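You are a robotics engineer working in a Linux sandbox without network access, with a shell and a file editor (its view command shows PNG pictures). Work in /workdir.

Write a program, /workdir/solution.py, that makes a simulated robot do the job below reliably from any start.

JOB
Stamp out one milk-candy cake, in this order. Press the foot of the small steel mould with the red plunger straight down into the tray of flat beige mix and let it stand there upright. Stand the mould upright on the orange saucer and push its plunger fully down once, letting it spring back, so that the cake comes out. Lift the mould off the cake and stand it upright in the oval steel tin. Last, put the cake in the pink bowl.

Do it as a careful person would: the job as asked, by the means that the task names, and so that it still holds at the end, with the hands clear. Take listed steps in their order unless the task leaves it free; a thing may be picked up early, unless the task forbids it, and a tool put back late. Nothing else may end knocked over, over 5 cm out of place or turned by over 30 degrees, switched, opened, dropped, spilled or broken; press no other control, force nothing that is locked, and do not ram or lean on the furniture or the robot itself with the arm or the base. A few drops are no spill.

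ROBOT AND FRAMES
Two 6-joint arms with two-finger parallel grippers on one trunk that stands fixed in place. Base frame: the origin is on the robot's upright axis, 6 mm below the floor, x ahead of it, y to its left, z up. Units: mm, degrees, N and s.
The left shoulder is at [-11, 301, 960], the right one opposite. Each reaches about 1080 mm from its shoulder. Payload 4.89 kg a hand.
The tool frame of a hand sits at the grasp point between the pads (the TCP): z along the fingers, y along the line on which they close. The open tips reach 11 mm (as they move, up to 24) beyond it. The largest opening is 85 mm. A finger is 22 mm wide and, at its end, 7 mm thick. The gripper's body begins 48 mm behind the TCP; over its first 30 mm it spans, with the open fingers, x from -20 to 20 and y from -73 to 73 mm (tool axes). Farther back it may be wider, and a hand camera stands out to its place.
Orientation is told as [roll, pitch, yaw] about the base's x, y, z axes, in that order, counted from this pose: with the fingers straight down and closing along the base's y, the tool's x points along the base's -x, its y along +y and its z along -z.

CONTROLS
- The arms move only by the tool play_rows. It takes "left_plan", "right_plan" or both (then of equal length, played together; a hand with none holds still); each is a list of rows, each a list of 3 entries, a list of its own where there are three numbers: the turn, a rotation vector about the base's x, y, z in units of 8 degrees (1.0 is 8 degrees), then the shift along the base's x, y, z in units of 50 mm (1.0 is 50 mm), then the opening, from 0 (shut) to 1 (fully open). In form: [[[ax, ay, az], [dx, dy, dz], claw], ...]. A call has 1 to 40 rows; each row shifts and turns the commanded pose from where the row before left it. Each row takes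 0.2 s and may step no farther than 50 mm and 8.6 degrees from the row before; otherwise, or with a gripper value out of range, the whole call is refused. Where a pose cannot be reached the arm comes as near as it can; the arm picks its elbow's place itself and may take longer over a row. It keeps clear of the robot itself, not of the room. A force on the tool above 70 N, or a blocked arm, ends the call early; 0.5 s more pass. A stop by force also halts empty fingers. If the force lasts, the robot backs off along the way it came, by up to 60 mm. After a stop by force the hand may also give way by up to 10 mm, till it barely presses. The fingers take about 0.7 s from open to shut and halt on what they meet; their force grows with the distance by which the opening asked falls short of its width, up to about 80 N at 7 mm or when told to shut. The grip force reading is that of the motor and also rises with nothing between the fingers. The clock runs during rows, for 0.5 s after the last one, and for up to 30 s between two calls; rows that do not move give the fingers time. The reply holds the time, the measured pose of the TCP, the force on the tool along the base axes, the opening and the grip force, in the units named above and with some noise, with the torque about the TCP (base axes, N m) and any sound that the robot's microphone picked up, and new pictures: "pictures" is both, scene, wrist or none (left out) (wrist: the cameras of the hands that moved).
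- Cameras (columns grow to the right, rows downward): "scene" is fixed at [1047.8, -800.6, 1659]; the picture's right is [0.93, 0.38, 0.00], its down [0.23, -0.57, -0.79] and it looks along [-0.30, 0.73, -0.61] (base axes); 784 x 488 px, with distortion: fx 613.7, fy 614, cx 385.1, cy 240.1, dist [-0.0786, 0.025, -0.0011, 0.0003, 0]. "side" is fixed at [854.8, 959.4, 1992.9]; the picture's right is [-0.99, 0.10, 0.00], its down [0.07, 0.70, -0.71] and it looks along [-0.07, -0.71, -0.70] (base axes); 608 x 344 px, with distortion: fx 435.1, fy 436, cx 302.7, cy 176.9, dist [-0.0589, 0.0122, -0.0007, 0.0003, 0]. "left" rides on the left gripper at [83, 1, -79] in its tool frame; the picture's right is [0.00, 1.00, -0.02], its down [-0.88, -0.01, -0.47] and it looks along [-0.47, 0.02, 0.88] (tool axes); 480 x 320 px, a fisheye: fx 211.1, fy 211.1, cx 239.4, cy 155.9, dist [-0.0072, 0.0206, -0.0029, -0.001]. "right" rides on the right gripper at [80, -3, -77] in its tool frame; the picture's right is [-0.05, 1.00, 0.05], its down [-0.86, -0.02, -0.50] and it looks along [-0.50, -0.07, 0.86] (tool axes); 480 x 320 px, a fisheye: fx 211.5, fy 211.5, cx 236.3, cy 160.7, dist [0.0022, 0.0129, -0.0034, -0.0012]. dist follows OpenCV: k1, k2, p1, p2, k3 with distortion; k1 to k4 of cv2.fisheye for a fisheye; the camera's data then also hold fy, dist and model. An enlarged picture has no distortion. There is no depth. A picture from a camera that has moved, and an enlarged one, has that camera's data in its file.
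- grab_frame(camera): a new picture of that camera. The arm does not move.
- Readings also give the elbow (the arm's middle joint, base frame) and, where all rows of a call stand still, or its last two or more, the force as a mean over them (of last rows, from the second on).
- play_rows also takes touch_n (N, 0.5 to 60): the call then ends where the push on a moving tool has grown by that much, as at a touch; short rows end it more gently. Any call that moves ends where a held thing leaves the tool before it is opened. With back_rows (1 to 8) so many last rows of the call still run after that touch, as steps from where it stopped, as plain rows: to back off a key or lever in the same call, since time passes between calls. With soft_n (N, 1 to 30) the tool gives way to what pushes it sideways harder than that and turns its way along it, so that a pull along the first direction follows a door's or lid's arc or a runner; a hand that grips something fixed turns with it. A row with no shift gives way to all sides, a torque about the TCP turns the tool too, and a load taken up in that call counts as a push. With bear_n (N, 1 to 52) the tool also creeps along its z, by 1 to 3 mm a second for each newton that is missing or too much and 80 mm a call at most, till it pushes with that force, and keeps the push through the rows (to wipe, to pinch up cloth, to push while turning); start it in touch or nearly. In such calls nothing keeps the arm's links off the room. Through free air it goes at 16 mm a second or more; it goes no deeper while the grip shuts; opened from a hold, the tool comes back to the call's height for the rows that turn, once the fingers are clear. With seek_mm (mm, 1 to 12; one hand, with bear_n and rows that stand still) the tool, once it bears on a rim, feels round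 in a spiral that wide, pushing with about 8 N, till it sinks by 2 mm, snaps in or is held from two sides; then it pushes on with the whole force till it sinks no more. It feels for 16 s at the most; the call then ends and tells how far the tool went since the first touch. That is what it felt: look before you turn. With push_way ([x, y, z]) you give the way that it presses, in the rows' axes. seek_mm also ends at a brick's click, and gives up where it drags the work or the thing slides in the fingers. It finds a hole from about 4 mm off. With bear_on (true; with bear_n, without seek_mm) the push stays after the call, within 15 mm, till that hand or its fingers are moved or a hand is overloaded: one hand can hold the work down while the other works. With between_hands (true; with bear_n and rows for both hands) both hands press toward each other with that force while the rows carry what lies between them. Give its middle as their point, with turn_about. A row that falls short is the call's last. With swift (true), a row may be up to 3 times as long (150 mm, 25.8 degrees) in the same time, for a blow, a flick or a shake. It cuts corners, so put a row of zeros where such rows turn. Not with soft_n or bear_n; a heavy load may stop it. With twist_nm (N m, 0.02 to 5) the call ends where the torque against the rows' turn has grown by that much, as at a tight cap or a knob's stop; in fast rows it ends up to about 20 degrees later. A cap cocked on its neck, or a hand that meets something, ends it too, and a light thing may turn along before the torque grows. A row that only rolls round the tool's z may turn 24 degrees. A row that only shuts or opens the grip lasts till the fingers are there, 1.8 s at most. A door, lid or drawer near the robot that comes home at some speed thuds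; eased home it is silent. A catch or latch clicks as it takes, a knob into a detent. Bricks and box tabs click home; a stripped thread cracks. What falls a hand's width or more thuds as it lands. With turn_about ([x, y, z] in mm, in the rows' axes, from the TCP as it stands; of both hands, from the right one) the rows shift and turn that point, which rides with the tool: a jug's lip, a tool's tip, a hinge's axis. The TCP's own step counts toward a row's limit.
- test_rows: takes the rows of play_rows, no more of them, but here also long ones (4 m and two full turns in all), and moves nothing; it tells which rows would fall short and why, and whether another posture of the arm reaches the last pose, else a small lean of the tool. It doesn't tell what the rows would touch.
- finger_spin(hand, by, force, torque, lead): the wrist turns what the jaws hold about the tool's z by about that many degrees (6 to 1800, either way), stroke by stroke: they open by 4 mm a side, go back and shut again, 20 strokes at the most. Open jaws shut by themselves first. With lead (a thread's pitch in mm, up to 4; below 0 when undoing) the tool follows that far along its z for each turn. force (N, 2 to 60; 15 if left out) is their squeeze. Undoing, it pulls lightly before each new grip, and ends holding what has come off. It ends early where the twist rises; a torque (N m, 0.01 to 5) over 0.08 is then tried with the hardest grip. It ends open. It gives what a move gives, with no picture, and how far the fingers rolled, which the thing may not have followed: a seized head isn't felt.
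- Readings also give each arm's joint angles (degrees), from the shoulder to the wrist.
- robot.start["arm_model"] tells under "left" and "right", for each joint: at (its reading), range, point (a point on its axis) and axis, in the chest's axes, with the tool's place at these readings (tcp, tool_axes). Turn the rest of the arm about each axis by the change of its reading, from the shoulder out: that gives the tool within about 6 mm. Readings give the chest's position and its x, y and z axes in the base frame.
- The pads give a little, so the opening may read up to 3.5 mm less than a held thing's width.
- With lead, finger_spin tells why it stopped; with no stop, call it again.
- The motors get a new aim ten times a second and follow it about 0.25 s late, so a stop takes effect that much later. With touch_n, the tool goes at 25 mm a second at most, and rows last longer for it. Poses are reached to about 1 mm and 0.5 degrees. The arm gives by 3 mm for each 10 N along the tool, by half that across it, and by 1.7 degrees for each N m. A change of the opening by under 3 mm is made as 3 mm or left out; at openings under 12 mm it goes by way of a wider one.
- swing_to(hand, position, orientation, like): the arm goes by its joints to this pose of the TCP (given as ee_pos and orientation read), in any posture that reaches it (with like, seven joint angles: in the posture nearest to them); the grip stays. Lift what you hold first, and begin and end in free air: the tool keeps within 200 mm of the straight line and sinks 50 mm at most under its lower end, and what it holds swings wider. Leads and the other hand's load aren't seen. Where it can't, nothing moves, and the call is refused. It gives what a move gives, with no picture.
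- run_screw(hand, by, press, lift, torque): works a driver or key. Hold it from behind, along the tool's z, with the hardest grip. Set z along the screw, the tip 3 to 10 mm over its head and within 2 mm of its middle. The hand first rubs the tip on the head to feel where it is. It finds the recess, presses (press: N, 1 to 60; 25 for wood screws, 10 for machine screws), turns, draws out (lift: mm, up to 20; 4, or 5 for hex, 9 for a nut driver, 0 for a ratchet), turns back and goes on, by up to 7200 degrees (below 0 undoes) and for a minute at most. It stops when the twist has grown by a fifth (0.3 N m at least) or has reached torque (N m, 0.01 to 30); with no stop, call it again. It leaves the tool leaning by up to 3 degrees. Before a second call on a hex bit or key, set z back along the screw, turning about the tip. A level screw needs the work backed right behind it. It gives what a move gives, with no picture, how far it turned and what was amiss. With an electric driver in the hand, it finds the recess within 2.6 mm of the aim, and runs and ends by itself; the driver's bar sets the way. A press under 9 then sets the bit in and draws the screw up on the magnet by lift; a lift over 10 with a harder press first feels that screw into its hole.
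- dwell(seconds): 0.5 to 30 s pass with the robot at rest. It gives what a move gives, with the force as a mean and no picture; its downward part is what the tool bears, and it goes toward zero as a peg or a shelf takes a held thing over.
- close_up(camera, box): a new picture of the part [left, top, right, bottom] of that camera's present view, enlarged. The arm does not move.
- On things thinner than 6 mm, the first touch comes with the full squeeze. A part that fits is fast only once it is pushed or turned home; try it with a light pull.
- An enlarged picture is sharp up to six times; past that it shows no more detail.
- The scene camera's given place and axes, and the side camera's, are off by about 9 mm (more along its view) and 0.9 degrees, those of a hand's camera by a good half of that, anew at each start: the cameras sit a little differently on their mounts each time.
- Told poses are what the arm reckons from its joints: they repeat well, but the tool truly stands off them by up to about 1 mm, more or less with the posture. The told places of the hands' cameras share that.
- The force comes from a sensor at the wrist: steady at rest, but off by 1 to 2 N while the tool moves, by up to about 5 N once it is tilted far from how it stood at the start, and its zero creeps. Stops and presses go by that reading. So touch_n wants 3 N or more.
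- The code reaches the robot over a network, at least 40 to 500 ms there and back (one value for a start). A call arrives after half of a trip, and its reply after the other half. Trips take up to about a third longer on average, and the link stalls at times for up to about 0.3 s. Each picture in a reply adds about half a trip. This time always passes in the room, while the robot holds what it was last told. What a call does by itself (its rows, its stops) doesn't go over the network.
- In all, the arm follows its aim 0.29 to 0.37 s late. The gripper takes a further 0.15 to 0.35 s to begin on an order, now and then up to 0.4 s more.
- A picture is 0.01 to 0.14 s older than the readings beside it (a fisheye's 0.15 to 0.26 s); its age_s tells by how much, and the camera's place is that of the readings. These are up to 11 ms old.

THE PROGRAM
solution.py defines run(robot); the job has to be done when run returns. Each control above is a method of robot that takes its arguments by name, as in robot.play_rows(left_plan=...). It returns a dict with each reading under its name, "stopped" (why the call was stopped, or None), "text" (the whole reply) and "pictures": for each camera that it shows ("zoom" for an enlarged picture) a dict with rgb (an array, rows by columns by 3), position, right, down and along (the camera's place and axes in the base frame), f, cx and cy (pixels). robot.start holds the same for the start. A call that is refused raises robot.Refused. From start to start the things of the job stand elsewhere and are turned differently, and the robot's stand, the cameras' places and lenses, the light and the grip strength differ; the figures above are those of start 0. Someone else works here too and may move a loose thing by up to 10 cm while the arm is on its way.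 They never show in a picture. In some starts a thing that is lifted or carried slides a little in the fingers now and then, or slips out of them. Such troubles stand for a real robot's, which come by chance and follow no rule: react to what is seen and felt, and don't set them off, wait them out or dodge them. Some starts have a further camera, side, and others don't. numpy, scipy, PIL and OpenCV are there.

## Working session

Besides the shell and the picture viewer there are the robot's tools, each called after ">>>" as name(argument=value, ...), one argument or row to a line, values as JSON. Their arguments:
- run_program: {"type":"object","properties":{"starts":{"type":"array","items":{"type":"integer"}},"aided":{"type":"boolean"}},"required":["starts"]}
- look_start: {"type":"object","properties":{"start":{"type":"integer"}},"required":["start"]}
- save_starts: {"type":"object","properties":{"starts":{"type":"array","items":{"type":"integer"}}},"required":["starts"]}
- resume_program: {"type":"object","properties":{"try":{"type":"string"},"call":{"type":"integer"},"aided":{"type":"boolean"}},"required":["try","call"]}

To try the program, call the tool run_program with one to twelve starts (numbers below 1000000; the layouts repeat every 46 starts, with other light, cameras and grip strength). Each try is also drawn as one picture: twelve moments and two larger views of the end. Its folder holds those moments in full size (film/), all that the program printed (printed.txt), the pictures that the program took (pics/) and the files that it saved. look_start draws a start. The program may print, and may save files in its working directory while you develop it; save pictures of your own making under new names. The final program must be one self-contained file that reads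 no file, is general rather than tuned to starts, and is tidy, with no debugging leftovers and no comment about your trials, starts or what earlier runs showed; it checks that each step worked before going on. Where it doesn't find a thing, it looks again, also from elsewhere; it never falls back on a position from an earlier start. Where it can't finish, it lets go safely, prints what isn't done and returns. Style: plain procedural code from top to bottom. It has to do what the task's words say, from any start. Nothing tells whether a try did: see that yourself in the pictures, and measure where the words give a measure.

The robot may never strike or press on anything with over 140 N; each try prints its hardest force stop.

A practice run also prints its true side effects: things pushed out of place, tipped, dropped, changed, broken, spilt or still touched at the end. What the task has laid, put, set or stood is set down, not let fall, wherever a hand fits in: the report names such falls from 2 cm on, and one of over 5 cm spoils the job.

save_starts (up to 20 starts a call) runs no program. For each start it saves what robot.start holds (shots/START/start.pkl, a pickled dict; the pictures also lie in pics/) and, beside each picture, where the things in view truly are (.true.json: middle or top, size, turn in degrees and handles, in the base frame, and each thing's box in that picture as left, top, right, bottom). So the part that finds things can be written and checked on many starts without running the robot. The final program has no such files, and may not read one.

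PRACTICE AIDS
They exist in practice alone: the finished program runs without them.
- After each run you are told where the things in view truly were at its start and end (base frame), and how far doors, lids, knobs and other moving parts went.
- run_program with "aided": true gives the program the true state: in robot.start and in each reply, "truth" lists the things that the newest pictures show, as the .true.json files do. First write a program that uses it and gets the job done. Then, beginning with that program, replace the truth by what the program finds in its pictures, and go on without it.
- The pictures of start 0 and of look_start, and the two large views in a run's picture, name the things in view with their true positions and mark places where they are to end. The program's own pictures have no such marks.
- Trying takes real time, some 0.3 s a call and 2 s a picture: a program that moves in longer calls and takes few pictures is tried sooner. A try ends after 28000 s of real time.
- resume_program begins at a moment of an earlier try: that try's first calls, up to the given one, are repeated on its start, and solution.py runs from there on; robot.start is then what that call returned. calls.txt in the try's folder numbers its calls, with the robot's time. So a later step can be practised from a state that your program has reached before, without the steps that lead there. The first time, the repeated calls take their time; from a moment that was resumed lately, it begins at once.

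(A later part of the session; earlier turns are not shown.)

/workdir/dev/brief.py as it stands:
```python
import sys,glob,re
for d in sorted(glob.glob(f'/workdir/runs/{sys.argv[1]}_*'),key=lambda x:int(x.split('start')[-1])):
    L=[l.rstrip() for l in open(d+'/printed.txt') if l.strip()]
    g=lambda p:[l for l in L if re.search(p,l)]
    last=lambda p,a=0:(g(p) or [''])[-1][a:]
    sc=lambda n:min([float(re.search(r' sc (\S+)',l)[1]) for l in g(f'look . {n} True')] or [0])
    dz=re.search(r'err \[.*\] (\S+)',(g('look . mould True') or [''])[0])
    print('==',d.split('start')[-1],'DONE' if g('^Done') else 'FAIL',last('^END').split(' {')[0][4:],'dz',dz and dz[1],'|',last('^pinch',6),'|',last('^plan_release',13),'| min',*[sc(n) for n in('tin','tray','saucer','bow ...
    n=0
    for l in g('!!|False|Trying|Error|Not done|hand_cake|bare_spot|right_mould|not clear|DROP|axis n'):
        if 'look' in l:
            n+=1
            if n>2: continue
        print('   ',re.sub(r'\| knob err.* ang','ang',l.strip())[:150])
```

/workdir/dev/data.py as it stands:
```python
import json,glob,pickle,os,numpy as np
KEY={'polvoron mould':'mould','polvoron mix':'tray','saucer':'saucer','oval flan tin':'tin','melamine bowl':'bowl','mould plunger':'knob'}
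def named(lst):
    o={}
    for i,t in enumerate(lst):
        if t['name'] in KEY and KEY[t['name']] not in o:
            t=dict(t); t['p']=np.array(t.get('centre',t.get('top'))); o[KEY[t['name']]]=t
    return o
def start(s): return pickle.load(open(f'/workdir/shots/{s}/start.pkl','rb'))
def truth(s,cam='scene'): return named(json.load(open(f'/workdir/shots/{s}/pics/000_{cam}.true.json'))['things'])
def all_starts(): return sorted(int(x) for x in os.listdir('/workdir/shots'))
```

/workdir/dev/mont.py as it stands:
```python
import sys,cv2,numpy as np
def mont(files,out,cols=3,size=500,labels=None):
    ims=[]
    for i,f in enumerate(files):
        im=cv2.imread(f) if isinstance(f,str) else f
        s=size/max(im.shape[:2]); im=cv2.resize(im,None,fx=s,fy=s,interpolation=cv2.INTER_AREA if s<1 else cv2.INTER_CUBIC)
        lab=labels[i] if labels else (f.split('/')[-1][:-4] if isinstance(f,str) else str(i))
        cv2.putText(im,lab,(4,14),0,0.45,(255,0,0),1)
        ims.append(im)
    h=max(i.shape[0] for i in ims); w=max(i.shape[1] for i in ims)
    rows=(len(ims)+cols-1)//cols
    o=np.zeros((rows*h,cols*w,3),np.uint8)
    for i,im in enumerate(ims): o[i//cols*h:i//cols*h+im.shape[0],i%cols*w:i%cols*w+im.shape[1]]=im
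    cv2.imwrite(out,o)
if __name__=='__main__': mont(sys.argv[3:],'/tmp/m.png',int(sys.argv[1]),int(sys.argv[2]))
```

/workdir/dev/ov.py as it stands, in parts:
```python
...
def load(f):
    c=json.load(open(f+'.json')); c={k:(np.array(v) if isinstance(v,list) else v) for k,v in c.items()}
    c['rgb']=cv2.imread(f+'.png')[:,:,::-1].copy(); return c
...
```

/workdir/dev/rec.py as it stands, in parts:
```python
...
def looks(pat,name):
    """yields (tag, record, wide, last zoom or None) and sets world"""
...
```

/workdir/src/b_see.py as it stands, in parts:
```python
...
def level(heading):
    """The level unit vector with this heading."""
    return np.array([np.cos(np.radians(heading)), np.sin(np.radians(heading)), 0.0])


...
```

>>> run_program(
  starts=[103,104,105,107,110,111,112,114,117,118,119,124],
  aided=true,
)

```text
start 103: the program ran to its end; ended at 252 s after 164 calls; force stops 0; side effects: none; picture: runs/023_start103/film.png
truly, at the start (base frame, mm): polvoron mould middle [783.0, 156.0, 891.0], turned 133.0 degrees; polvoron mix top [708.0, 385.0, 867.0], turned -124.0 degrees; saucer middle [482.0, 441.0, 859.0], turned -106.0 degrees; mould plunger middle [783.0, 156.0, 951.0], slid to -0.0 (shut 0.0, open 12.0); oval flan tin middle [949.0, 46.0, 867.0], turned -65.0 degrees; melamine bowl middle [855.0, 528.0, 877.0], turned 14.0 degrees; saucer middle [701.0, 593.0, 859.0], turned -131.0 degrees; tray of polvoron mix middle [708.0, 385.0, 865.0], turned -124.0 degrees; lined paper pouch middle [540.0, 803.0, 851.0], its own corners [[455.0, 779.0, 850.0], [529.0, 716.0, 850.0], [625.0, 826.0, 850.0], [551.0, 890.0, 850.0]], 100% lying open
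truly, at the end (base frame, mm): polvoron mould middle [949.0, 46.0, 895.0], turned 102.0 degrees; polvoron mix top [708.0, 385.0, 867.0], turned -124.0 degrees; saucer middle [482.0, 441.0, 859.0], turned -106.0 degrees; mould plunger middle [949.0, 46.0, 955.0], slid to -0.0 (shut 0.0, open 12.0); oval flan tin middle [949.0, 46.0, 867.0], turned -65.0 degrees; melamine bowl middle [855.0, 528.0, 877.0], turned 14.0 degrees
truly, parts that move: mould plunger slides from 0 (shut) to 12 (open) mm: -0 at the start, -0 to 11.7 on the way, -0 at the end; bowl cabinet left drawer slides from 0 (shut) to 319 (open) mm: 0 at the start, 0 to 0 on the way, 0 at the end; bowl cabinet right drawer slides from 0 (shut) to 319 (open) mm: 0 at the start, 0 to 0 on the way, 0 at the end; ice crusher lid turns from 0 (shut) to 110 (open) degrees: -0 at the start, -0 to -0 on the way, -0 at the end; ice crusher crank turns from 0 (shut) to 360 (open) degrees: 0 at the start, 0 to 0 on the way, 0 at the end; baking cabinet right drawer slides from 0 (shut) to 319 (open) mm: 0 at the start, 0 to 0 on the way, 0 at the end

start 104: the program ran to its end; ended at 289 s after 169 calls; force stops 0; side effects: none; picture: runs/023_start104/film.png
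truly, at the start (base frame, mm): polvoron mould middle [830.0, -83.0, 892.0], turned -32.0 degrees; polvoron mix top [788.0, 97.0, 867.0], turned 167.0 degrees; saucer middle [680.0, 383.0, 859.0], turned 154.0 degrees; mould plunger middle [830.0, -83.0, 951.0], slid to -0.0 (shut 0.0, open 12.0); oval flan tin middle [707.0, -149.0, 868.0], turned 105.0 degrees; melamine bowl middle [956.0, 92.0, 878.0], turned -156.0 degrees
truly, at the end (base frame, mm): polvoron mould middle [708.0, -148.0, 896.0], turned -7.0 degrees; polvoron mix top [788.0, 97.0, 867.0], turned 167.0 degrees; saucer middle [680.0, 383.0, 859.0], turned 154.0 degrees; mould plunger middle [708.0, -148.0, 955.0], slid to -0.0 (shut 0.0, open 12.0); oval flan tin middle [707.0, -149.0, 868.0], turned 105.0 degrees; melamine bowl middle [956.0, 92.0, 878.0], turned -156.0 degrees
truly, parts that move: mould plunger slides from 0 (shut) to 12 (open) mm: -0 at the start, -0 to 11.6 on the way, -0 at the end; ice crusher crank turns from 0 (shut) to 360 (open) degrees: 0 at the start, 0 to 0 on the way, 0 at the end; bowl cabinet right drawer slides from 0 (shut) to 317 (open) mm: 0 at the start, 0 to 0 on the way, 0 at the end; bowl cabinet left drawer slides from 0 (shut) to 317 (open) mm: 0 at the start, 0 to 0 on the way, 0 at the end; baking cabinet right drawer slides from 0 (shut) to 317 (open) mm: 0 at the start, 0 to 0 on the way, 0 at the end; sealer time dial turns from 0 (shut) to 240 (open) degrees: 0 at the start, 0 to 0 on the way, 0 at the end; baking cabinet left drawer slides from 0 (shut) to 317 (open) mm: 60.5 at the start, 60.5 to 60.5 on the way, 60.5 at the end; ice crusher lid turns from 0 (shut) to 110 (open) degrees: -0 at the start, -0 to -0 on the way, -0 at the end

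start 105: the program ran to its end; ended at 308 s after 175 calls; force stops 0; side effects: none; picture: runs/023_start105/film.png
truly, at the start (base frame, mm): polvoron mould middle [822.0, -152.0, 986.0], turned 134.0 degrees; polvoron mix top [904.0, 270.0, 959.0], turned 177.0 degrees; saucer middle [684.0, 364.0, 950.0], turned 77.0 degrees; mould plunger middle [822.0, -152.0, 1051.0], slid to -0.0 (shut 0.0, open 13.0); oval flan tin middle [896.0, 39.0, 959.0], turned -131.0 degrees; melamine bowl middle [1083.0, 257.0, 970.0], turned -158.0 degrees
truly, at the end (base frame, mm): polvoron mould middle [893.0, 42.0, 990.0], turned 100.0 degrees; polvoron mix top [904.0, 270.0, 959.0], turned 177.0 degrees; saucer middle [683.0, 364.0, 950.0], turned 77.0 degrees; mould plunger middle [893.0, 42.0, 1055.0], slid to -0.0 (shut 0.0, open 13.0); oval flan tin middle [896.0, 39.0, 959.0], turned -131.0 degrees; melamine bowl middle [1083.0, 257.0, 970.0], turned -158.0 degrees
truly, parts that move: mould plunger slides from 0 (shut) to 13 (open) mm: -0 at the start, -0 to 12.8 on the way, -0 at the end; bowl cabinet right drawer slides from 0 (shut) to 351 (open) mm: 44.4 at the start, 44.4 to 44.4 on the way, 44.4 at the end; ice crusher lid turns from 0 (shut) to 110 (open) degrees: -0 at the start, -0 to -0 on the way, -0 at the end; ice crusher crank turns from 0 (shut) to 360 (open) degrees: 0 at the start, 0 to 0 on the way, 0 at the end; bowl cabinet left drawer slides from 0 (shut) to 351 (open) mm: 0 at the start, 0 to 0 on the way, 0 at the end; baking cabinet right drawer slides from 0 (shut) to 351 (open) mm: 0 at the start, 0 to 0 on the way, 0 at the end

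start 107: the program ran to its end; ended at 284 s after 165 calls; force stops 0; side effects: none; picture: runs/023_start107/film.png
truly, at the start (base frame, mm): polvoron mould middle [705.0, 183.0, 900.0], turned 120.0 degrees; polvoron mix top [678.0, 357.0, 875.0], turned -161.0 degrees; saucer middle [712.0, 783.0, 867.0], turned 29.0 degrees; mould plunger middle [705.0, 183.0, 959.0], slid to -0.0 (shut 0.0, open 12.0); oval flan tin middle [822.0, -2.0, 876.0], turned 69.0 degrees; melamine bowl middle [985.0, 380.0, 886.0], turned 17.0 degrees; tray of polvoron mix middle [678.0, 357.0, 873.0], turned -161.0 degrees
truly, at the end (base frame, mm): polvoron mould middle [813.0, 3.0, 904.0], turned 84.0 degrees; polvoron mix top [678.0, 357.0, 875.0], turned -161.0 degrees; saucer middle [712.0, 783.0, 867.0], turned 29.0 degrees; mould plunger middle [813.0, 3.0, 963.0], slid to -0.0 (shut 0.0, open 12.0); oval flan tin middle [822.0, -2.0, 876.0], turned 69.0 degrees; melamine bowl middle [985.0, 380.0, 886.0], turned 17.0 degrees
truly, parts that move: mould plunger slides from 0 (shut) to 12 (open) mm: -0 at the start, -0 to 11.7 on the way, -0 at the end; bowl cabinet right drawer slides from 0 (shut) to 320 (open) mm: 0 at the start, 0 to 0 on the way, 0 at the end; ice crusher lid turns from 0 (shut) to 110 (open) degrees: -0 at the start, -0 to -0 on the way, -0 at the end; bowl cabinet left drawer slides from 0 (shut) to 320 (open) mm: 0 at the start, 0 to 0 on the way, 0 at the end; baking cabinet right drawer slides from 0 (shut) to 320 (open) mm: 39.6 at the start, 39.6 to 39.6 on the way, 39.6 at the end; sealer time dial turns from 0 (shut) to 240 (open) degrees: 0 at the start, 0 to 0 on the way, 0 at the end; baking cabinet left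 drawer slides from 0 (shut) to 320 (open) mm: 0 at the start, 0 to 0 on the way, 0 at the end; ice crusher crank turns from 0 (shut) to 360 (open) degrees: 0 at the start, 0 to 0 on the way, 0 at the end

start 110: the program ran to its end; ended at 277 s after 175 calls; force stops 0; side effects: none; picture: runs/023_start110/film.png
truly, at the start (base frame, mm): polvoron mould middle [837.0, -123.0, 844.0], turned -87.0 degrees; polvoron mix top [749.0, 166.0, 821.0], turned -163.0 degrees; saucer middle [661.0, 454.0, 813.0], turned -114.0 degrees; mould plunger middle [837.0, -123.0, 900.0], slid to -0.0 (shut 0.0, open 11.0); oval flan tin middle [693.0, -265.0, 821.0], turned 41.0 degrees; melamine bowl middle [938.0, 149.0, 831.0], turned 166.0 degrees; tray of polvoron mix middle [749.0, 166.0, 819.0], turned -163.0 degrees; garlic clove middle [892.0, -229.0, 811.0], turned -101.0 degrees; ice block middle [880.0, -43.0, 825.0], turned -128.0 degrees; saucer middle [871.0, 306.0, 813.0], turned -175.0 degrees; drinking glass middle [892.0, -406.0, 843.0], turned 127.0 degrees; ice block middle [926.0, -52.0, 825.0], turned -128.0 degrees; ice tub middle [909.0, -39.0, 819.0], turned -128.0 degrees; ice block middle [906.0, -10.0, 825.0], turned -128.0 degrees
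truly, at the end (base frame, mm): polvoron mould middle [693.0, -268.0, 848.0], turned -113.0 degrees; polvoron mix top [749.0, 166.0, 821.0], turned -163.0 degrees; saucer middle [661.0, 453.0, 813.0], turned -114.0 degrees; mould plunger middle [693.0, -268.0, 904.0], slid to -0.0 (shut 0.0, open 11.0); oval flan tin middle [693.0, -265.0, 821.0], turned 41.0 degrees; melamine bowl middle [938.0, 149.0, 831.0], turned 166.0 degrees
truly, parts that move: mould plunger slides from 0 (shut) to 11 (open) mm: -0 at the start, -0 to 11.1 on the way, -0 at the end; ice crusher crank turns from 0 (shut) to 360 (open) degrees: 0 at the start, 0 to 0 on the way, 0 at the end; bowl cabinet right drawer slides from 0 (shut) to 302 (open) mm: 0 at the start, 0 to 0 on the way, 0 at the end; ice crusher lid turns from 0 (shut) to 110 (open) degrees: -0 at the start, -0 to -0 on the way, -0 at the end; bowl cabinet left drawer slides from 0 (shut) to 302 (open) mm: 0 at the start, 0 to 0 on the way, 0 at the end; baking cabinet right drawer slides from 0 (shut) to 302 (open) mm: 0 at the start, 0 to 0 on the way, 0 at the end; sealer time dial turns from 0 (shut) to 240 (open) degrees: 0 at the start, 0 to 0 on the way, 0 at the end; baking cabinet left drawer slides from 0 (shut) to 302 (open) mm: 48.9 at the start, 48.9 to 48.9 on the way, 48.9 at the end

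start 111: the program ran to its end; ended at 395 s after 224 calls; force stops 0; side effects: none; picture: runs/023_start111/film.png
truly, at the start (base frame, mm): polvoron mould middle [818.0, 473.0, 995.0], turned 60.0 degrees; polvoron mix top [469.0, 708.0, 968.0], turned -134.0 degrees; saucer middle [191.0, 945.0, 959.0], turned 161.0 degrees; mould plunger middle [818.0, 473.0, 1061.0], slid to -0.0 (shut 0.0, open 13.0); oval flan tin middle [867.0, 305.0, 969.0], turned -13.0 degrees; melamine bowl middle [617.0, 820.0, 979.0], turned -145.0 degrees; tray of polvoron mix middle [469.0, 708.0, 966.0], turned -134.0 degrees
truly, at the end (base frame, mm): polvoron mould middle [862.0, 308.0, 999.0], turned -158.0 degrees; polvoron mix top [469.0, 708.0, 968.0], turned -134.0 degrees; saucer middle [191.0, 945.0, 959.0], turned 161.0 degrees; mould plunger middle [862.0, 308.0, 1065.0], slid to -0.0 (shut 0.0, open 13.0); oval flan tin middle [867.0, 305.0, 968.0], turned -13.0 degrees; melamine bowl middle [694.0, 787.0, 979.0], turned -145.0 degrees; tray of polvoron mix middle [469.0, 708.0, 966.0], turned -134.0 degrees
truly, parts that move: mould plunger slides from 0 (shut) to 13 (open) mm: -0 at the start, -0 to 13 on the way, -0 at the end; bowl cabinet right drawer slides from 0 (shut) to 354 (open) mm: 0 at the start, 0 to 0 on the way, 0 at the end; ice crusher lid turns from 0 (shut) to 110 (open) degrees: -0 at the start, -0 to -0 on the way, -0 at the end; ice crusher crank turns from 0 (shut) to 360 (open) degrees: 0 at the start, 0 to 0 on the way, 0 at the end; bowl cabinet left drawer slides from 0 (shut) to 354 (open) mm: 0 at the start, 0 to 0 on the way, 0 at the end; baking cabinet right drawer slides from 0 (shut) to 354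 (open) mm: 0 at the start, 0 to 0 on the way, 0 at the end; sealer time dial turns from 0 (shut) to 240 (open) degrees: 0 at the start, 0 to 0 on the way, 0 at the end; baking cabinet left drawer slides from 0 (shut) to 354 (open) mm: 0 at the start, 0 to 0 on the way, 0 at the end

start 112: the program ran to its end; ended at 404 s after 195 calls; force stops 0; side effects: none; picture: runs/023_start112/film.png
truly, at the start (base frame, mm): polvoron mould middle [819.0, -109.0, 985.0], turned -97.0 degrees; polvoron mix top [793.0, 60.0, 958.0], turned 170.0 degrees; saucer middle [870.0, 423.0, 948.0], turned -109.0 degrees; mould plunger middle [819.0, -109.0, 1050.0], slid to -0.0 (shut 0.0, open 13.0); oval flan tin middle [812.0, -345.0, 958.0], turned -54.0 degrees; melamine bowl middle [970.0, 33.0, 969.0], turned -167.0 degrees; tray of polvoron mix middle [793.0, 60.0, 955.0], turned 170.0 degrees
truly, at the end (base frame, mm): polvoron mould middle [812.0, -347.0, 989.0], turned -114.0 degrees; polvoron mix top [793.0, 60.0, 958.0], turned 170.0 degrees; saucer middle [869.0, 423.0, 948.0], turned -109.0 degrees; mould plunger middle [812.0, -347.0, 1054.0], slid to -0.0 (shut 0.0, open 13.0); oval flan tin middle [812.0, -345.0, 958.0], turned -54.0 degrees; melamine bowl middle [970.0, 33.0, 969.0], turned -167.0 degrees
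truly, parts that move: mould plunger slides from 0 (shut) to 13 (open) mm: -0 at the start, -0 to 12.8 on the way, -0 at the end; bowl cabinet left drawer slides from 0 (shut) to 351 (open) mm: 0 at the start, 0 to 0 on the way, 0 at the end; ice crusher lid turns from 0 (shut) to 110 (open) degrees: -0 at the start, -0 to -0 on the way, -0 at the end; bowl cabinet right drawer slides from 0 (shut) to 351 (open) mm: 0 at the start, 0 to 0 on the way, 0 at the end; baking cabinet right drawer slides from 0 (shut) to 351 (open) mm: 58.4 at the start, 58.4 to 58.4 on the way, 58.4 at the end; sealer time dial turns from 0 (shut) to 240 (open) degrees: 0 at the start, 0 to 0 on the way, 0 at the end; baking cabinet left drawer slides from 0 (shut) to 351 (open) mm: 40.2 at the start, 40.2 to 40.2 on the way, 40.2 at the end; ice crusher crank turns from 0 (shut) to 360 (open) degrees: 0 at the start, 0 to 0 on the way, 0 at the end

start 114: the program ran to its end; ended at 285 s after 167 calls; force stops 0; side effects: none; picture: runs/023_start114/film.png
truly, at the start (base frame, mm): polvoron mould middle [1035.0, 187.0, 890.0], turned 46.0 degrees; polvoron mix top [751.0, 473.0, 865.0], turned -145.0 degrees; saucer middle [458.0, 656.0, 858.0], turned -143.0 degrees; mould plunger middle [1035.0, 187.0, 949.0], slid to -0.0 (shut 0.0, open 12.0); oval flan tin middle [842.0, 262.0, 866.0], turned 4.0 degrees; melamine bowl middle [857.0, 592.0, 876.0], turned -140.0 degrees
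truly, at the end (base frame, mm): polvoron mould middle [842.0, 261.0, 894.0], turned 25.0 degrees; polvoron mix top [751.0, 473.0, 865.0], turned -145.0 degrees; saucer middle [458.0, 656.0, 858.0], turned -143.0 degrees; mould plunger middle [842.0, 261.0, 952.0], slid to -0.0 (shut 0.0, open 12.0); oval flan tin middle [842.0, 262.0, 866.0], turned 4.0 degrees; melamine bowl middle [857.0, 592.0, 876.0], turned -140.0 degrees
truly, parts that move: mould plunger slides from 0 (shut) to 12 (open) mm: -0 at the start, -0 to 11.6 on the way, -0 at the end; bowl cabinet right drawer slides from 0 (shut) to 316 (open) mm: 51.6 at the start, 51.6 to 51.6 on the way, 51.6 at the end; ice crusher lid turns from 0 (shut) to 110 (open) degrees: -0 at the start, -0 to -0 on the way, -0 at the end; bowl cabinet left drawer slides from 0 (shut) to 316 (open) mm: 0 at the start, 0 to 0 on the way, 0 at the end; ice crusher crank turns from 0 (shut) to 360 (open) degrees: 0 at the start, 0 to 0 on the way, 0 at the end; baking cabinet right drawer slides from 0 (shut) to 316 (open) mm: 0 at the start, 0 to 0 on the way, 0 at the end; sealer time dial turns from 0 (shut) to 240 (open) degrees: 0 at the start, 0 to 0 on the way, 0 at the end; baking cabinet left drawer slides from 0 (shut) to 316 (open) mm: 0 at the start, 0 to 0 on the way, 0 at the end

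start 117: the program ran to its end; ended at 361 s after 176 calls; force stops 0; side effects: none; picture: runs/023_start117/film.png
truly, at the start (base frame, mm): polvoron mould middle [838.0, -166.0, 973.0], turned -149.0 degrees; polvoron mix top [851.0, 25.0, 946.0], turned 163.0 degrees; saucer middle [822.0, 385.0, 937.0], turned 78.0 degrees; mould plunger middle [838.0, -166.0, 1037.0], slid to -0.0 (shut 0.0, open 13.0); oval flan tin middle [792.0, -358.0, 947.0], turned 79.0 degrees; melamine bowl middle [1012.0, -25.0, 957.0], turned 166.0 degrees
truly, at the end (base frame, mm): polvoron mould middle [795.0, -360.0, 977.0], turned -53.0 degrees; polvoron mix top [851.0, 25.0, 946.0], turned 163.0 degrees; saucer middle [822.0, 385.0, 937.0], turned 78.0 degrees; mould plunger middle [795.0, -360.0, 1042.0], slid to -0.0 (shut 0.0, open 13.0); oval flan tin middle [792.0, -358.0, 947.0], turned 79.0 degrees; melamine bowl middle [1012.0, -25.0, 957.0], turned 166.0 degrees
truly, parts that move: mould plunger slides from 0 (shut) to 13 (open) mm: -0 at the start, -0 to 12.7 on the way, -0 at the end; bowl cabinet left drawer slides from 0 (shut) to 347 (open) mm: 0 at the start, 0 to 0 on the way, 0 at the end; bowl cabinet right drawer slides from 0 (shut) to 347 (open) mm: 0 at the start, 0 to 0 on the way, 0 at the end; ice crusher lid turns from 0 (shut) to 110 (open) degrees: -0 at the start, -0 to -0 on the way, -0 at the end; ice crusher crank turns from 0 (shut) to 360 (open) degrees: 0 at the start, 0 to 0 on the way, 0 at the end; baking cabinet right drawer slides from 0 (shut) to 347 (open) mm: 33.5 at the start, 33.5 to 33.5 on the way, 33.5 at the end; sealer time dial turns from 0 (shut) to 240 (open) degrees: 0 at the start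, 0 to 0 on the way, 0 at the end; baking cabinet left drawer slides from 0 (shut) to 347 (open) mm: 0 at the start, 0 to 0 on the way, 0 at the end

start 118: the program ran to its end; ended at 318 s after 174 calls; force stops 0; side effects: none; picture: runs/023_start118/film.png
truly, at the start (base frame, mm): polvoron mould middle [687.0, -132.0, 946.0], turned -36.0 degrees; polvoron mix top [715.0, -13.0, 920.0], turned 173.0 degrees; saucer middle [743.0, 312.0, 912.0], turned 161.0 degrees; mould plunger middle [687.0, -132.0, 1009.0], slid to -0.0 (shut 0.0, open 12.0); oval flan tin middle [763.0, -371.0, 920.0], turned -134.0 degrees; melamine bowl middle [1069.0, 136.0, 931.0], turned -137.0 degrees
truly, at the end (base frame, mm): polvoron mould middle [763.0, -370.0, 950.0], turned -20.0 degrees; polvoron mix top [715.0, -13.0, 920.0], turned 173.0 degrees; saucer middle [743.0, 312.0, 912.0], turned 161.0 degrees; mould plunger middle [763.0, -370.0, 1013.0], slid to -0.0 (shut 0.0, open 12.0); oval flan tin middle [763.0, -371.0, 920.0], turned -134.0 degrees; melamine bowl middle [1069.0, 136.0, 931.0], turned -137.0 degrees
truly, parts that move: mould plunger slides from 0 (shut) to 12 (open) mm: -0 at the start, -0 to 12.3 on the way, -0 at the end; bowl cabinet left drawer slides from 0 (shut) to 337 (open) mm: 53.9 at the start, 53.9 to 53.9 on the way, 53.9 at the end; ice crusher lid turns from 0 (shut) to 110 (open) degrees: -0 at the start, -0 to -0 on the way, -0 at the end; bowl cabinet right drawer slides from 0 (shut) to 337 (open) mm: 0 at the start, 0 to 0 on the way, 0 at the end; baking cabinet right drawer slides from 0 (shut) to 337 (open) mm: 55.5 at the start, 55.5 to 55.5 on the way, 55.5 at the end; sealer time dial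 turns from 0 (shut) to 240 (open) degrees: 0 at the start, 0 to 0 on the way, 0 at the end; baking cabinet left drawer slides from 0 (shut) to 337 (open) mm: 0 at the start, 0 to 0 on the way, 0 at the end; ice crusher crank turns from 0 (shut) to 360 (open) degrees: 0 at the start, 0 to 0 on the way, 0 at the end

start 119: the program ran to its end; ended at 508 s after 278 calls; force stops 0; side effects: clove was pushed out of place; picture: runs/023_start119/film.png
truly, at the start (base frame, mm): polvoron mould middle [688.0, -365.0, 991.0], turned -60.0 degrees; polvoron mix top [894.0, -128.0, 964.0], turned -168.0 degrees; saucer middle [728.0, 128.0, 955.0], turned -79.0 degrees; mould plunger middle [688.0, -365.0, 1056.0], slid to -0.0 (shut 0.0, open 13.0); oval flan tin middle [749.0, -620.0, 965.0], turned 97.0 degrees; melamine bowl middle [1077.0, -176.0, 975.0], turned -173.0 degrees
truly, at the end (base frame, mm): polvoron mould middle [749.0, -621.0, 995.0], turned 40.0 degrees; polvoron mix top [894.0, -128.0, 964.0], turned -168.0 degrees; saucer middle [728.0, 128.0, 955.0], turned -79.0 degrees; mould plunger middle [749.0, -621.0, 1061.0], slid to -0.0 (shut 0.0, open 13.0); oval flan tin middle [749.0, -620.0, 965.0], turned 97.0 degrees; melamine bowl middle [1077.0, -176.0, 975.0], turned -173.0 degrees
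truly, parts that move: mould plunger slides from 0 (shut) to 13 (open) mm: -0 at the start, -0 to 12.8 on the way, -0 at the end; ice crusher lid turns from 0 (shut) to 110 (open) degrees: -0 at the start, -0 to -0 on the way, -0 at the end; ice crusher crank turns from 0 (shut) to 360 (open) degrees: 0 at the start, 0 to 0 on the way, 0 at the end; bowl cabinet left drawer slides from 0 (shut) to 350 (open) mm: 0 at the start, 0 to 0 on the way, 0 at the end; bowl cabinet right drawer slides from 0 (shut) to 350 (open) mm: 0 at the start, 0 to 0 on the way, 0 at the end; baking cabinet right drawer slides from 0 (shut) to 350 (open) mm: 0 at the start, 0 to 0 on the way, 0 at the end; calamansi press lever turns from 0 (shut) to 80 (open) degrees: -0 at the start, -0 to -0 on the way, -0 at the end

start 124: the program ran to its end; ended at 284 s after 179 calls; force stops 0; side effects: none; picture: runs/023_start124/film.png
truly, at the start (base frame, mm): polvoron mould middle [730.0, -83.0, 963.0], turned -83.0 degrees; polvoron mix top [884.0, 136.0, 937.0], turned 178.0 degrees; saucer middle [789.0, 356.0, 928.0], turned -16.0 degrees; mould plunger middle [730.0, -83.0, 1028.0], slid to -0.0 (shut 0.0, open 13.0); oval flan tin middle [829.0, -305.0, 937.0], turned -161.0 degrees; melamine bowl middle [1059.0, 104.0, 948.0], turned -173.0 degrees
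truly, at the end (base frame, mm): polvoron mould middle [831.0, -303.0, 968.0], turned -114.0 degrees; polvoron mix top [884.0, 136.0, 937.0], turned 178.0 degrees; saucer middle [789.0, 356.0, 928.0], turned -16.0 degrees; mould plunger middle [831.0, -303.0, 1032.0], slid to -0.0 (shut 0.0, open 13.0); oval flan tin middle [829.0, -305.0, 937.0], turned -161.0 degrees; melamine bowl middle [1058.0, 74.0, 948.0], turned -173.0 degrees
truly, parts that move: mould plunger slides from 0 (shut) to 13 (open) mm: -0 at the start, -0 to 12.7 on the way, -0 at the end; ice crusher lid turns from 0 (shut) to 110 (open) degrees: -0 at the start, -0 to -0 on the way, -0 at the end; bowl cabinet right drawer slides from 0 (shut) to 346 (open) mm: 0 at the start, 0 to 0 on the way, 0 at the end; bowl cabinet left drawer slides from 0 (shut) to 346 (open) mm: 0 at the start, 0 to 0 on the way, 0 at the end; ice crusher crank turns from 0 (shut) to 360 (open) degrees: 0 at the start, 0 to 0 on the way, 0 at the end; baking cabinet right drawer slides from 0 (shut) to 346 (open) mm: 0 at the start, 0 to 0 on the way, 0 at the end
```

```bash
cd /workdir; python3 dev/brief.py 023
```

```text
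== 103 DONE calls 164 pics 66 t 251.9 scale 0.929 counter 849.0 dz -1.0 | seen 34.5 read 34.5 asked 33.7 gf 1.4 | 25.0 l sw14 t20 b0 span626 fall 3 | min 0.58 0.67 0.65 0.65 0.84
== 104 DONE calls 169 pics 67 t 288.8 scale 0.926 counter 849.7 dz -1.3 | seen 30.7 read 31.2 asked 30.4 gf 3.6 | 25.0 l sw14 t25 b0 span768 fall 2 | min 0.66 0.65 0.77 0.62 0.84
== 105 DONE calls 175 pics 69 t 307.6 scale 1.023 counter 941.7 dz 1.7 | seen 37.8 read 38.4 asked 37.6 gf 4.2 | 35.0 l sw14 t42 b0 span811 fall 14 | min 0.61 0.63 0.73 0.71 0.89
== 107 DONE calls 165 pics 67 t 283.7 scale 0.932 counter 856.8 dz -1.2 | seen 33.2 read 32.5 asked 31.7 gf 4.4 | 25.0 l sw14 t22 b0 span745 fall 2 | min 0.55 0.61 0.79 0.65 0.9
== 110 DONE calls 175 pics 68 t 276.5 scale 0.881 counter 805.5 dz 0.5 | seen 36.4 read 36.1 asked 35.3 gf 2.0 | 25.0 l sw20 t20 b0 span752 fall 3 | min 0.57 0.63 0.7 0.6 0.83
== 111 DONE calls 224 pics 92 t 395.4 scale 1.032 counter 948.5 dz -0.5 | seen 35.3 read 34.7 asked 33.9 gf 2.3 | 25.0 l sw14 t25 b0 span569 fall 1 | min 0.64 0.61 0.72 0.65 0.88
    Trying again, because stopped in row 27 (left hand): the held thing left the tool; the commanded pose is now the measured one
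    127 axis n3 knob [847.5 538.3  32.8] a [-72.7 -68.    8.9] sc 0.37 ang 4.5 stem err [ 0.8  1.  -3.4]
    [127 t197] right_mould
    [127 t197] bare_spot
    !! mould moved [895. 582. 979.] -> [733. 507. 995.] tilt 0 calls 129..145
    155 axis n3 knob [732.7 508.6 112.5] a [ -0.9  -0.9 100. ] sc 0.30 ang 0.7 stem err [0.2 2.1 0.6]
    !! bowl moved [617. 820. 979.] -> [694. 787. 979.] tilt 0 calls 204..206
== 112 DONE calls 195 pics 76 t 403.8 scale 1.023 counter 935.2 dz -3.8 | seen 36.2 read 35.3 asked 34.5 gf 2.4 | 25.0 l sw346 t25 b0 span805 fall 2 | min 0.63 0.61 0.72 0.59 0.8
    [113 t211] bare_spot
== 114 DONE calls 167 pics 68 t 285.2 scale 0.923 counter 846.9 dz -2.1 | seen 30.6 read 30.9 asked 30.1 gf 2.0 | 25.0 l sw14 t22 b0 span635 fall 2 | min 0.65 0.61 0.73 0.72 0.87
== 117 DONE calls 176 pics 67 t 360.6 scale 1.010 counter 925.9 dz -2.1 | seen 38.5 read 38.0 asked 37.2 gf 2.6 | 42.5 l sw346 t42 b0 span811 fall 16 | min 0.58 0.6 0.74 0.63 0.84
== 118 DONE calls 174 pics 67 t 317.5 scale 0.986 counter 901.0 dz -1.0 | seen 37.8 read 37.2 asked 36.4 gf 3.4 | 35.0 l sw346 t40 b0 span809 fall 17 | min 0.64 0.71 0.71 0.6 0.85
== 119 DONE calls 278 pics 111 t 508.2 scale 1.020 counter 946.1 dz 0.1 | seen 37.9 read 38.2 asked 37.4 gf 1.9 | 42.5 r sw14 t45 b0 span812 fall 16 | min 0.64 0.6 0.74 0.74 0.88
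    Trying again, because stopped in row 21 (right hand): the held thing left the tool; the commanded pose is now the measured one
    131 axis n3 knob [1052.2 -676.9   13.4] a [ 87.8 -47.2  -8. ] sc 0.36 ang 1.3 stem err [ 1.4  0.7 -0.1]
    [131 t195] right_mould
    [131 t195] bare_spot
    Trying again, because stopped in row 8 (right hand): the held thing left the tool; the commanded pose is now the measured one
    !! mould moved [ 994. -647.  965.] -> [ 998. -648.  965.] tilt 96 calls 133..144
    154 axis n3 knob [1059.2 -676.6   13.9] a [ 90.2 -42.8  -6.2] sc 0.35 ang 2.3 stem err [ 2.3 -1.1 -0.7]
    [154 t243] right_mould
    [154 t243] bare_spot
    !! mould moved [ 998. -648.  965.] -> [ 759. -308.  965.] tilt 96 calls 156..173
    183 axis n3 knob [ 705.9 -276.6   15.6] a [-87.2  48.9  -2.7] sc 0.42 ang 4.3 stem err [ 2.6  0.4 -1.1]
    [183 t312] right_mould
    [183 t312] bare_spot
    !! mould moved [ 759. -308.  965.] -> [ 747. -412.  991.] tilt 0 calls 185..204
    214 axis n3 knob [ 747.6 -412.6  111.4] a [ -1.3  -1.1 100. ] sc 0.33 ang 1.0 stem err [1.4 0.  1.1]
== 124 DONE calls 179 pics 69 t 283.7 scale 1.014 counter 916.7 dz -1.3 | seen 34.4 read 35.3 asked 34.4 gf 2.7 | 35.0 l sw346 t45 b0 span809 fall 19 | min 0.64 0.63 0.78 0.68 0.89
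    !! bowl moved [1059.  104.  948.] -> [1058.   74.  948.] tilt 0 calls 157..159
```

View /workdir/runs/023_start119/film.png

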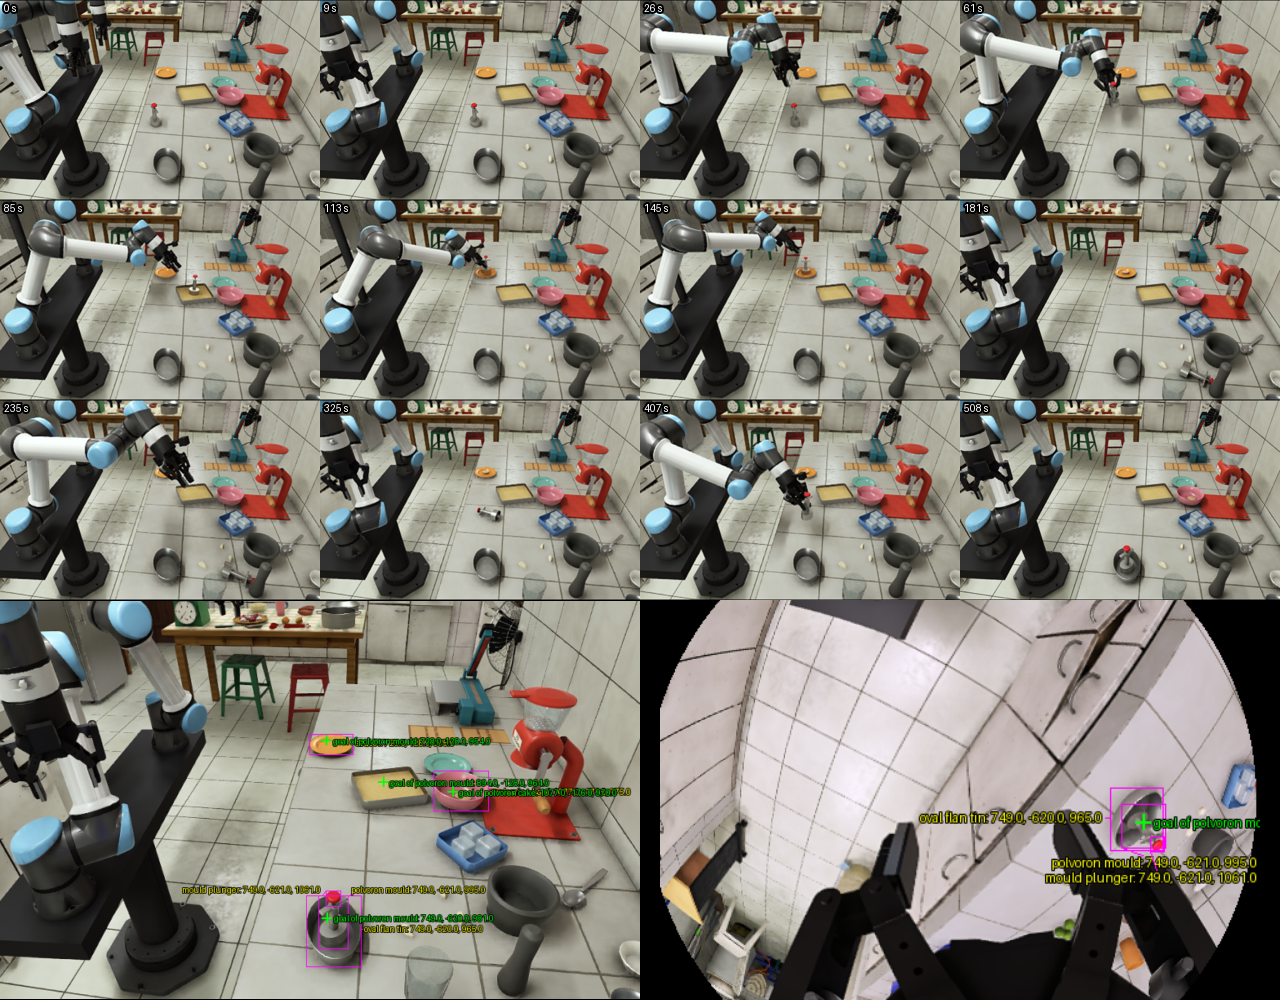

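```bash
cd /workdir && for d in runs/01[3-8]_* runs/02[23]_*; do grep -B1 "held thing left" $d/moves.txt | awk -v d=${d#runs/} '{print d, $0}' | sed -E 's/ F\[[^]]*\]//; s/ q\[[^]]*\]//; s/\(.*//' | cut -c1-170; done
```

```text
014_start13 48 t92.3 left n12 [790.2, 128.9, 1109.2] [0.3, 45.4, 157.4] w19.2 gf30.8 None []
014_start13 50 t94.6 left n8 [894.3, 271.6, 1108.4] [0.2, 45.0, 167.8] w0.0 gf20.4 stopped in row 8 
014_start19 40 t71.8 left n11 [610.7, 601.8, 1117.5] [-0.1, 45.2, -89.6] w19.2 gf49.0 None []
014_start19 42 t74.7 left n8 [468.2, 697.3, 1116.9] [0.2, 45.1, -74.3] w0.0 gf32.9 stopped in row 8 
015_start21 144 t268.2 right n9 [462.7, -913.1, 913.8] [-0.1, 45.0, 36.8] w16.5 gf63.2 None []
015_start21 145 t270.2 right n7 [462.6, -913.0, 982.8] [-0.1, 45.0, 36.8] w0.0 gf50.7 stopped in row 7 
016_start28 106 t176.3 left n8 [768.2, 53.7, 1056.1] [0.2, 44.8, -179.8] w19.2 gf34.8 None []
016_start28 107 t178.0 left n7 [768.2, 53.6, 1119.1] [0.2, 44.8, -179.8] w0.0 gf28.3 stopped in row 7 
016_start28 --
016_start28 129 t220.7 left n9 [889.4, 108.9, 1029.0] [-7.3, -15.6, 22.4] w19.2 gf34.7 None []
016_start28 130 t222.0 left n8 [889.3, 108.9, 1082.7] [-7.4, -15.7, 22.5] w0.0 gf25.6 stopped in row 4 
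016_start29 43 t60.3 right n8 [664.5, -435.0, 1088.6] [0.1, 45.1, 98.6] w18.5 gf53.4 None []
016_start29 44 t62.1 right n9 [702.2, -296.1, 1089.0] [0.6, 45.2, 127.0] w0.0 gf39.1 stopped in row 6 
017_start31 69 t109.0 left n7 [570.4, 662.4, 1105.8] [-0.3, 45.1, -90.3] w19.0 gf94.7 None []
017_start31 70 t111.2 left n8 [418.9, 740.1, 1105.8] [0.2, 44.9, -66.1] w0.0 gf48.7 stopped in row 8 
018_start47 71 t113.7 left n7 [742.5, 121.1, 989.7] [-0.2, 44.7, -174.5] w16.8 gf27.9 None []
018_start47 72 t115.1 left n6 [751.7, 216.9, 990.3] [0.3, 44.8, -165.3] w0.0 gf22.5 stopped in row 4 
018_start47 --
018_start47 197 t320.7 left n8 [779.4, 407.7, 876.5] [0.0, 24.9, -80.1] w31.5 gf26.7 None []
018_start47 198 t322.9 left n10 [779.2, 407.4, 988.3] [-0.2, 25.0, -79.8] w30.0 gf0.2 stopped in row 9 
023_start111 113 t178.3 left n8 [197.8, 935.5, 1118.5] [-0.3, 44.6, -38.2] w19.1 gf24.2 None []
023_start111 114 t184.6 left n27 [715.7, 425.6, 1118.5] [0.1, 45.0, -143.6] w0.0 gf18.9 stopped in row 27 
023_start119 111 t161.8 right n8 [718.4, 125.8, 1116.3] [-0.2, 44.9, -175.2] w19.1 gf22.4 None []
023_start119 112 t166.6 right n21 [740.9, -433.1, 1116.5] [0.5, 45.2, 148.1] w0.0 gf18.1 stopped in row 21 
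023_start119 --
023_start119 138 t221.5 right n4 [1004.3, -653.0, 977.9] [9.0, -20.6, -31.8] w19.1 gf22.7 None []
023_start119 139 t223.6 right n8 [1002.5, -652.9, 1007.1] [8.7, -20.1, -32.2] w0.0 gf18.6 stopped in row 8 
```

```bash
cd /workdir && cat > dev/slips.py <<'E'
exec(open('/workdir/dev/rec.py').read())
import re
for run in sorted(glob.glob('/workdir/runs/0*_start*')):
    if not os.path.exists(run+'/looks.pkl') or not os.path.exists(run+'/moves.txt') or run.split('/')[-1][:3]<sys.argv[1]: continue
    Ls=None
    ev=[]
    for l in open(run+'/moves.txt'):
        m=re.match(r'(\d+) t\S+ (\w+) n\d+ (\[.*?\]) (\[.*?\]) F\[.*?\] w(\S+) gf(\S+)',l)
        if 'held thing left' in l and prev[0]<22: ev.append((int(m[1]),np.array(eval(m[3])),eval(m[4]),prev))
        prev=(float(m[5]),float(m[6]),np.array(eval(m[3])))
    for c,p,o,pr in ev:
        Ls=Ls or pickle.load(open(run+'/looks.pkl','rb'))
        T=next((L['truth']['mould'] for L in Ls if 'mould' in L['truth'] and L['truth']['mould']['call']>c),None)
        if T is None: print(run[-12:],'no truth'); continue
        h=o[2]+180; d=T['p']-p; v=p-pr[2]
        print(run.split('/')[-1],c,f'gf {pr[1]:.0f} h {p[2]-Ls[-1]["counter"]:.0f} ahead {d@level(h):.0f} left {d@level(h+90):.0f} tilt {T["tilt"]} | motion ahead {v@level(h):.0f} left {v@level(h+90):.0f} up {v[2]:.0f}')
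E
python3 dev/slips.py 013; grep -h -A4 "^DROPPED" runs/01[5-7]*/printed.txt | grep -E "DROPPED|axis" | cut -c1-75
```

```text
014_start13 50 gf 31 h 170 ahead 124 left -33 tilt 118 | motion ahead 72 left 161 up -1
014_start19 42 gf 49 h 170 ahead 103 left -4 tilt 106 | motion ahead 130 left 111 up -1
015_start21 145 gf 63 h 170 ahead 47 left -9 tilt 89 | motion ahead 0 left -0 up 69
016_start28 107 gf 35 h 170 ahead 110 left 50 tilt 101 | motion ahead -0 left -0 up 63
016_start28 130 gf 35 h 134 ahead 9 left -4 tilt 103 | motion ahead 0 left -0 up 54
016_start29 44 gf 53 h 170 ahead 134 left -38 tilt 96 | motion ahead -88 left 114 up 0
017_start31 70 gf 95 h 170 ahead 248 left -23 tilt 89 | motion ahead 132 left 107 up 0
018_start47 72 gf 28 h 171 ahead 55 left -72 tilt 90 | motion ahead 33 left 90 up 1
023_start111 114 gf 24 h 170 ahead 237 left 19 tilt 90 | motion ahead 114 left -718 up 0
023_start119 112 gf 22 h 170 ahead 328 left -48 tilt 96 | motion ahead 314 left -463 up 0
023_start119 139 gf 23 h 61 ahead 6 left -2 tilt 96 | motion ahead 2 left 1 up 29
DROPPED at [ 784.5   32.4 1110.3]
   75 axis n2 knob [892.4  38.7  24.2] a [ 92.8 -12.1  35.4] sc 0.54 | knob
DROPPED at [ 452.8 -937.5  982.7]
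   74 axis n3 knob [  432.1 -1065.7    14.4] a [-92.9  37.   -0.1] sc 0.60 
DROPPED at [ 384.  -963.1  983.2]
DROPPED at [ 704.2   -9.2 1069.3]
   63 axis n3 knob [870.4   9.2  14.3] a [ 84.9  23.1 -47.5] sc 0.47 | knob
DROPPED at [810.9  79.4 982.2]
DROPPED at [ 804.3  -79.5 1109.7]
   64 axis n3 knob [ 929.9 -103.2   20.4] a [ 86.9 -49.5  -0.5] sc 0.41 | k
DROPPED at [ 793.7   87.5 1109.4]
   155 axis n3 knob [866.6 202.7  13.1] a [ 14.1  93.3 -33. ] sc 0.45 | kno
DROPPED at [ 974.5  224.5 1020.8]
   61 axis n3 knob [1031.3   70.9   17.8] a [  9.4 -99.2  -8.5] sc 0.39 | k
DROPPED at [ 457.3  650.2 1021.3]
   149 axis n3 knob [551.5 678.5  29. ] a [92.2 38.6 -1.4] sc 0.55 | knob e
DROPPED at [ 685.   -96.5 1070. ]
DROPPED at [ 825.7 -183.2 1115.1]
   57 axis n3 knob [ 847.2 -180.4  129.3] a [ -1.7  -0.9 100. ] sc 0.36 | k
DROPPED at [ 716.5  131.5 1115.3]
   115 axis n3 knob [729.2 136.1 116.1] a [  1.2  -1.2 100. ] sc 0.40 | kno
DROPPED at [ 731.7  -91.2 1119.3]
   64 axis n3 knob [740.9 -95.9 112.2] a [ -1.4  -1.3 100. ] sc 0.39 | knob
DROPPED at [ 702.1 -296.  1089. ]
   59 axis n3 knob [ 736.7 -487.3   15.6] a [-30.1 -95.3  -4.3] sc 0.35 | k
DROPPED at [ 763.5  152.5 1088. ]
   143 axis n3 knob [918.1 189.3  12.8] a [ 87.2  47.8 -10.3] sc 0.37 | kno
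DROPPED tray [ 758.7   51.4 1118. ] 23.0
DROPPED cake [ 764.   321.1 1118.3]
DROPPED saucer [ 785.9  -22.4 1088.4] 0.0
   87 axis n3 knob [889.1 -65.3  34. ] a [ 75.  -66.   -4.2] sc 0.41 | knob
DROPPED cake [ 775.9  238.  1088.9]
DROPPED saucer [789.  151.8 982.8] 0.0
   91 axis n3 knob [888.6 176.3  26.5] a [ 97.9   9.3 -18.3] sc 0.48 | knob
DROPPED cake [865.9 216.6 982.2]
DROPPED tin [ 261.1  818.8 1105.4] 23.5
DROPPED cake [ 314.6  815.6 1105.4]
DROPPED tin [ 778.2  354.  1085.4] 0.0
   127 axis n3 knob [683.8 333.2  30.7] a [-99.9   1.3   3.3] sc 0.52 | kno
DROPPED cake [ 973.   171.1 1085.4]
```

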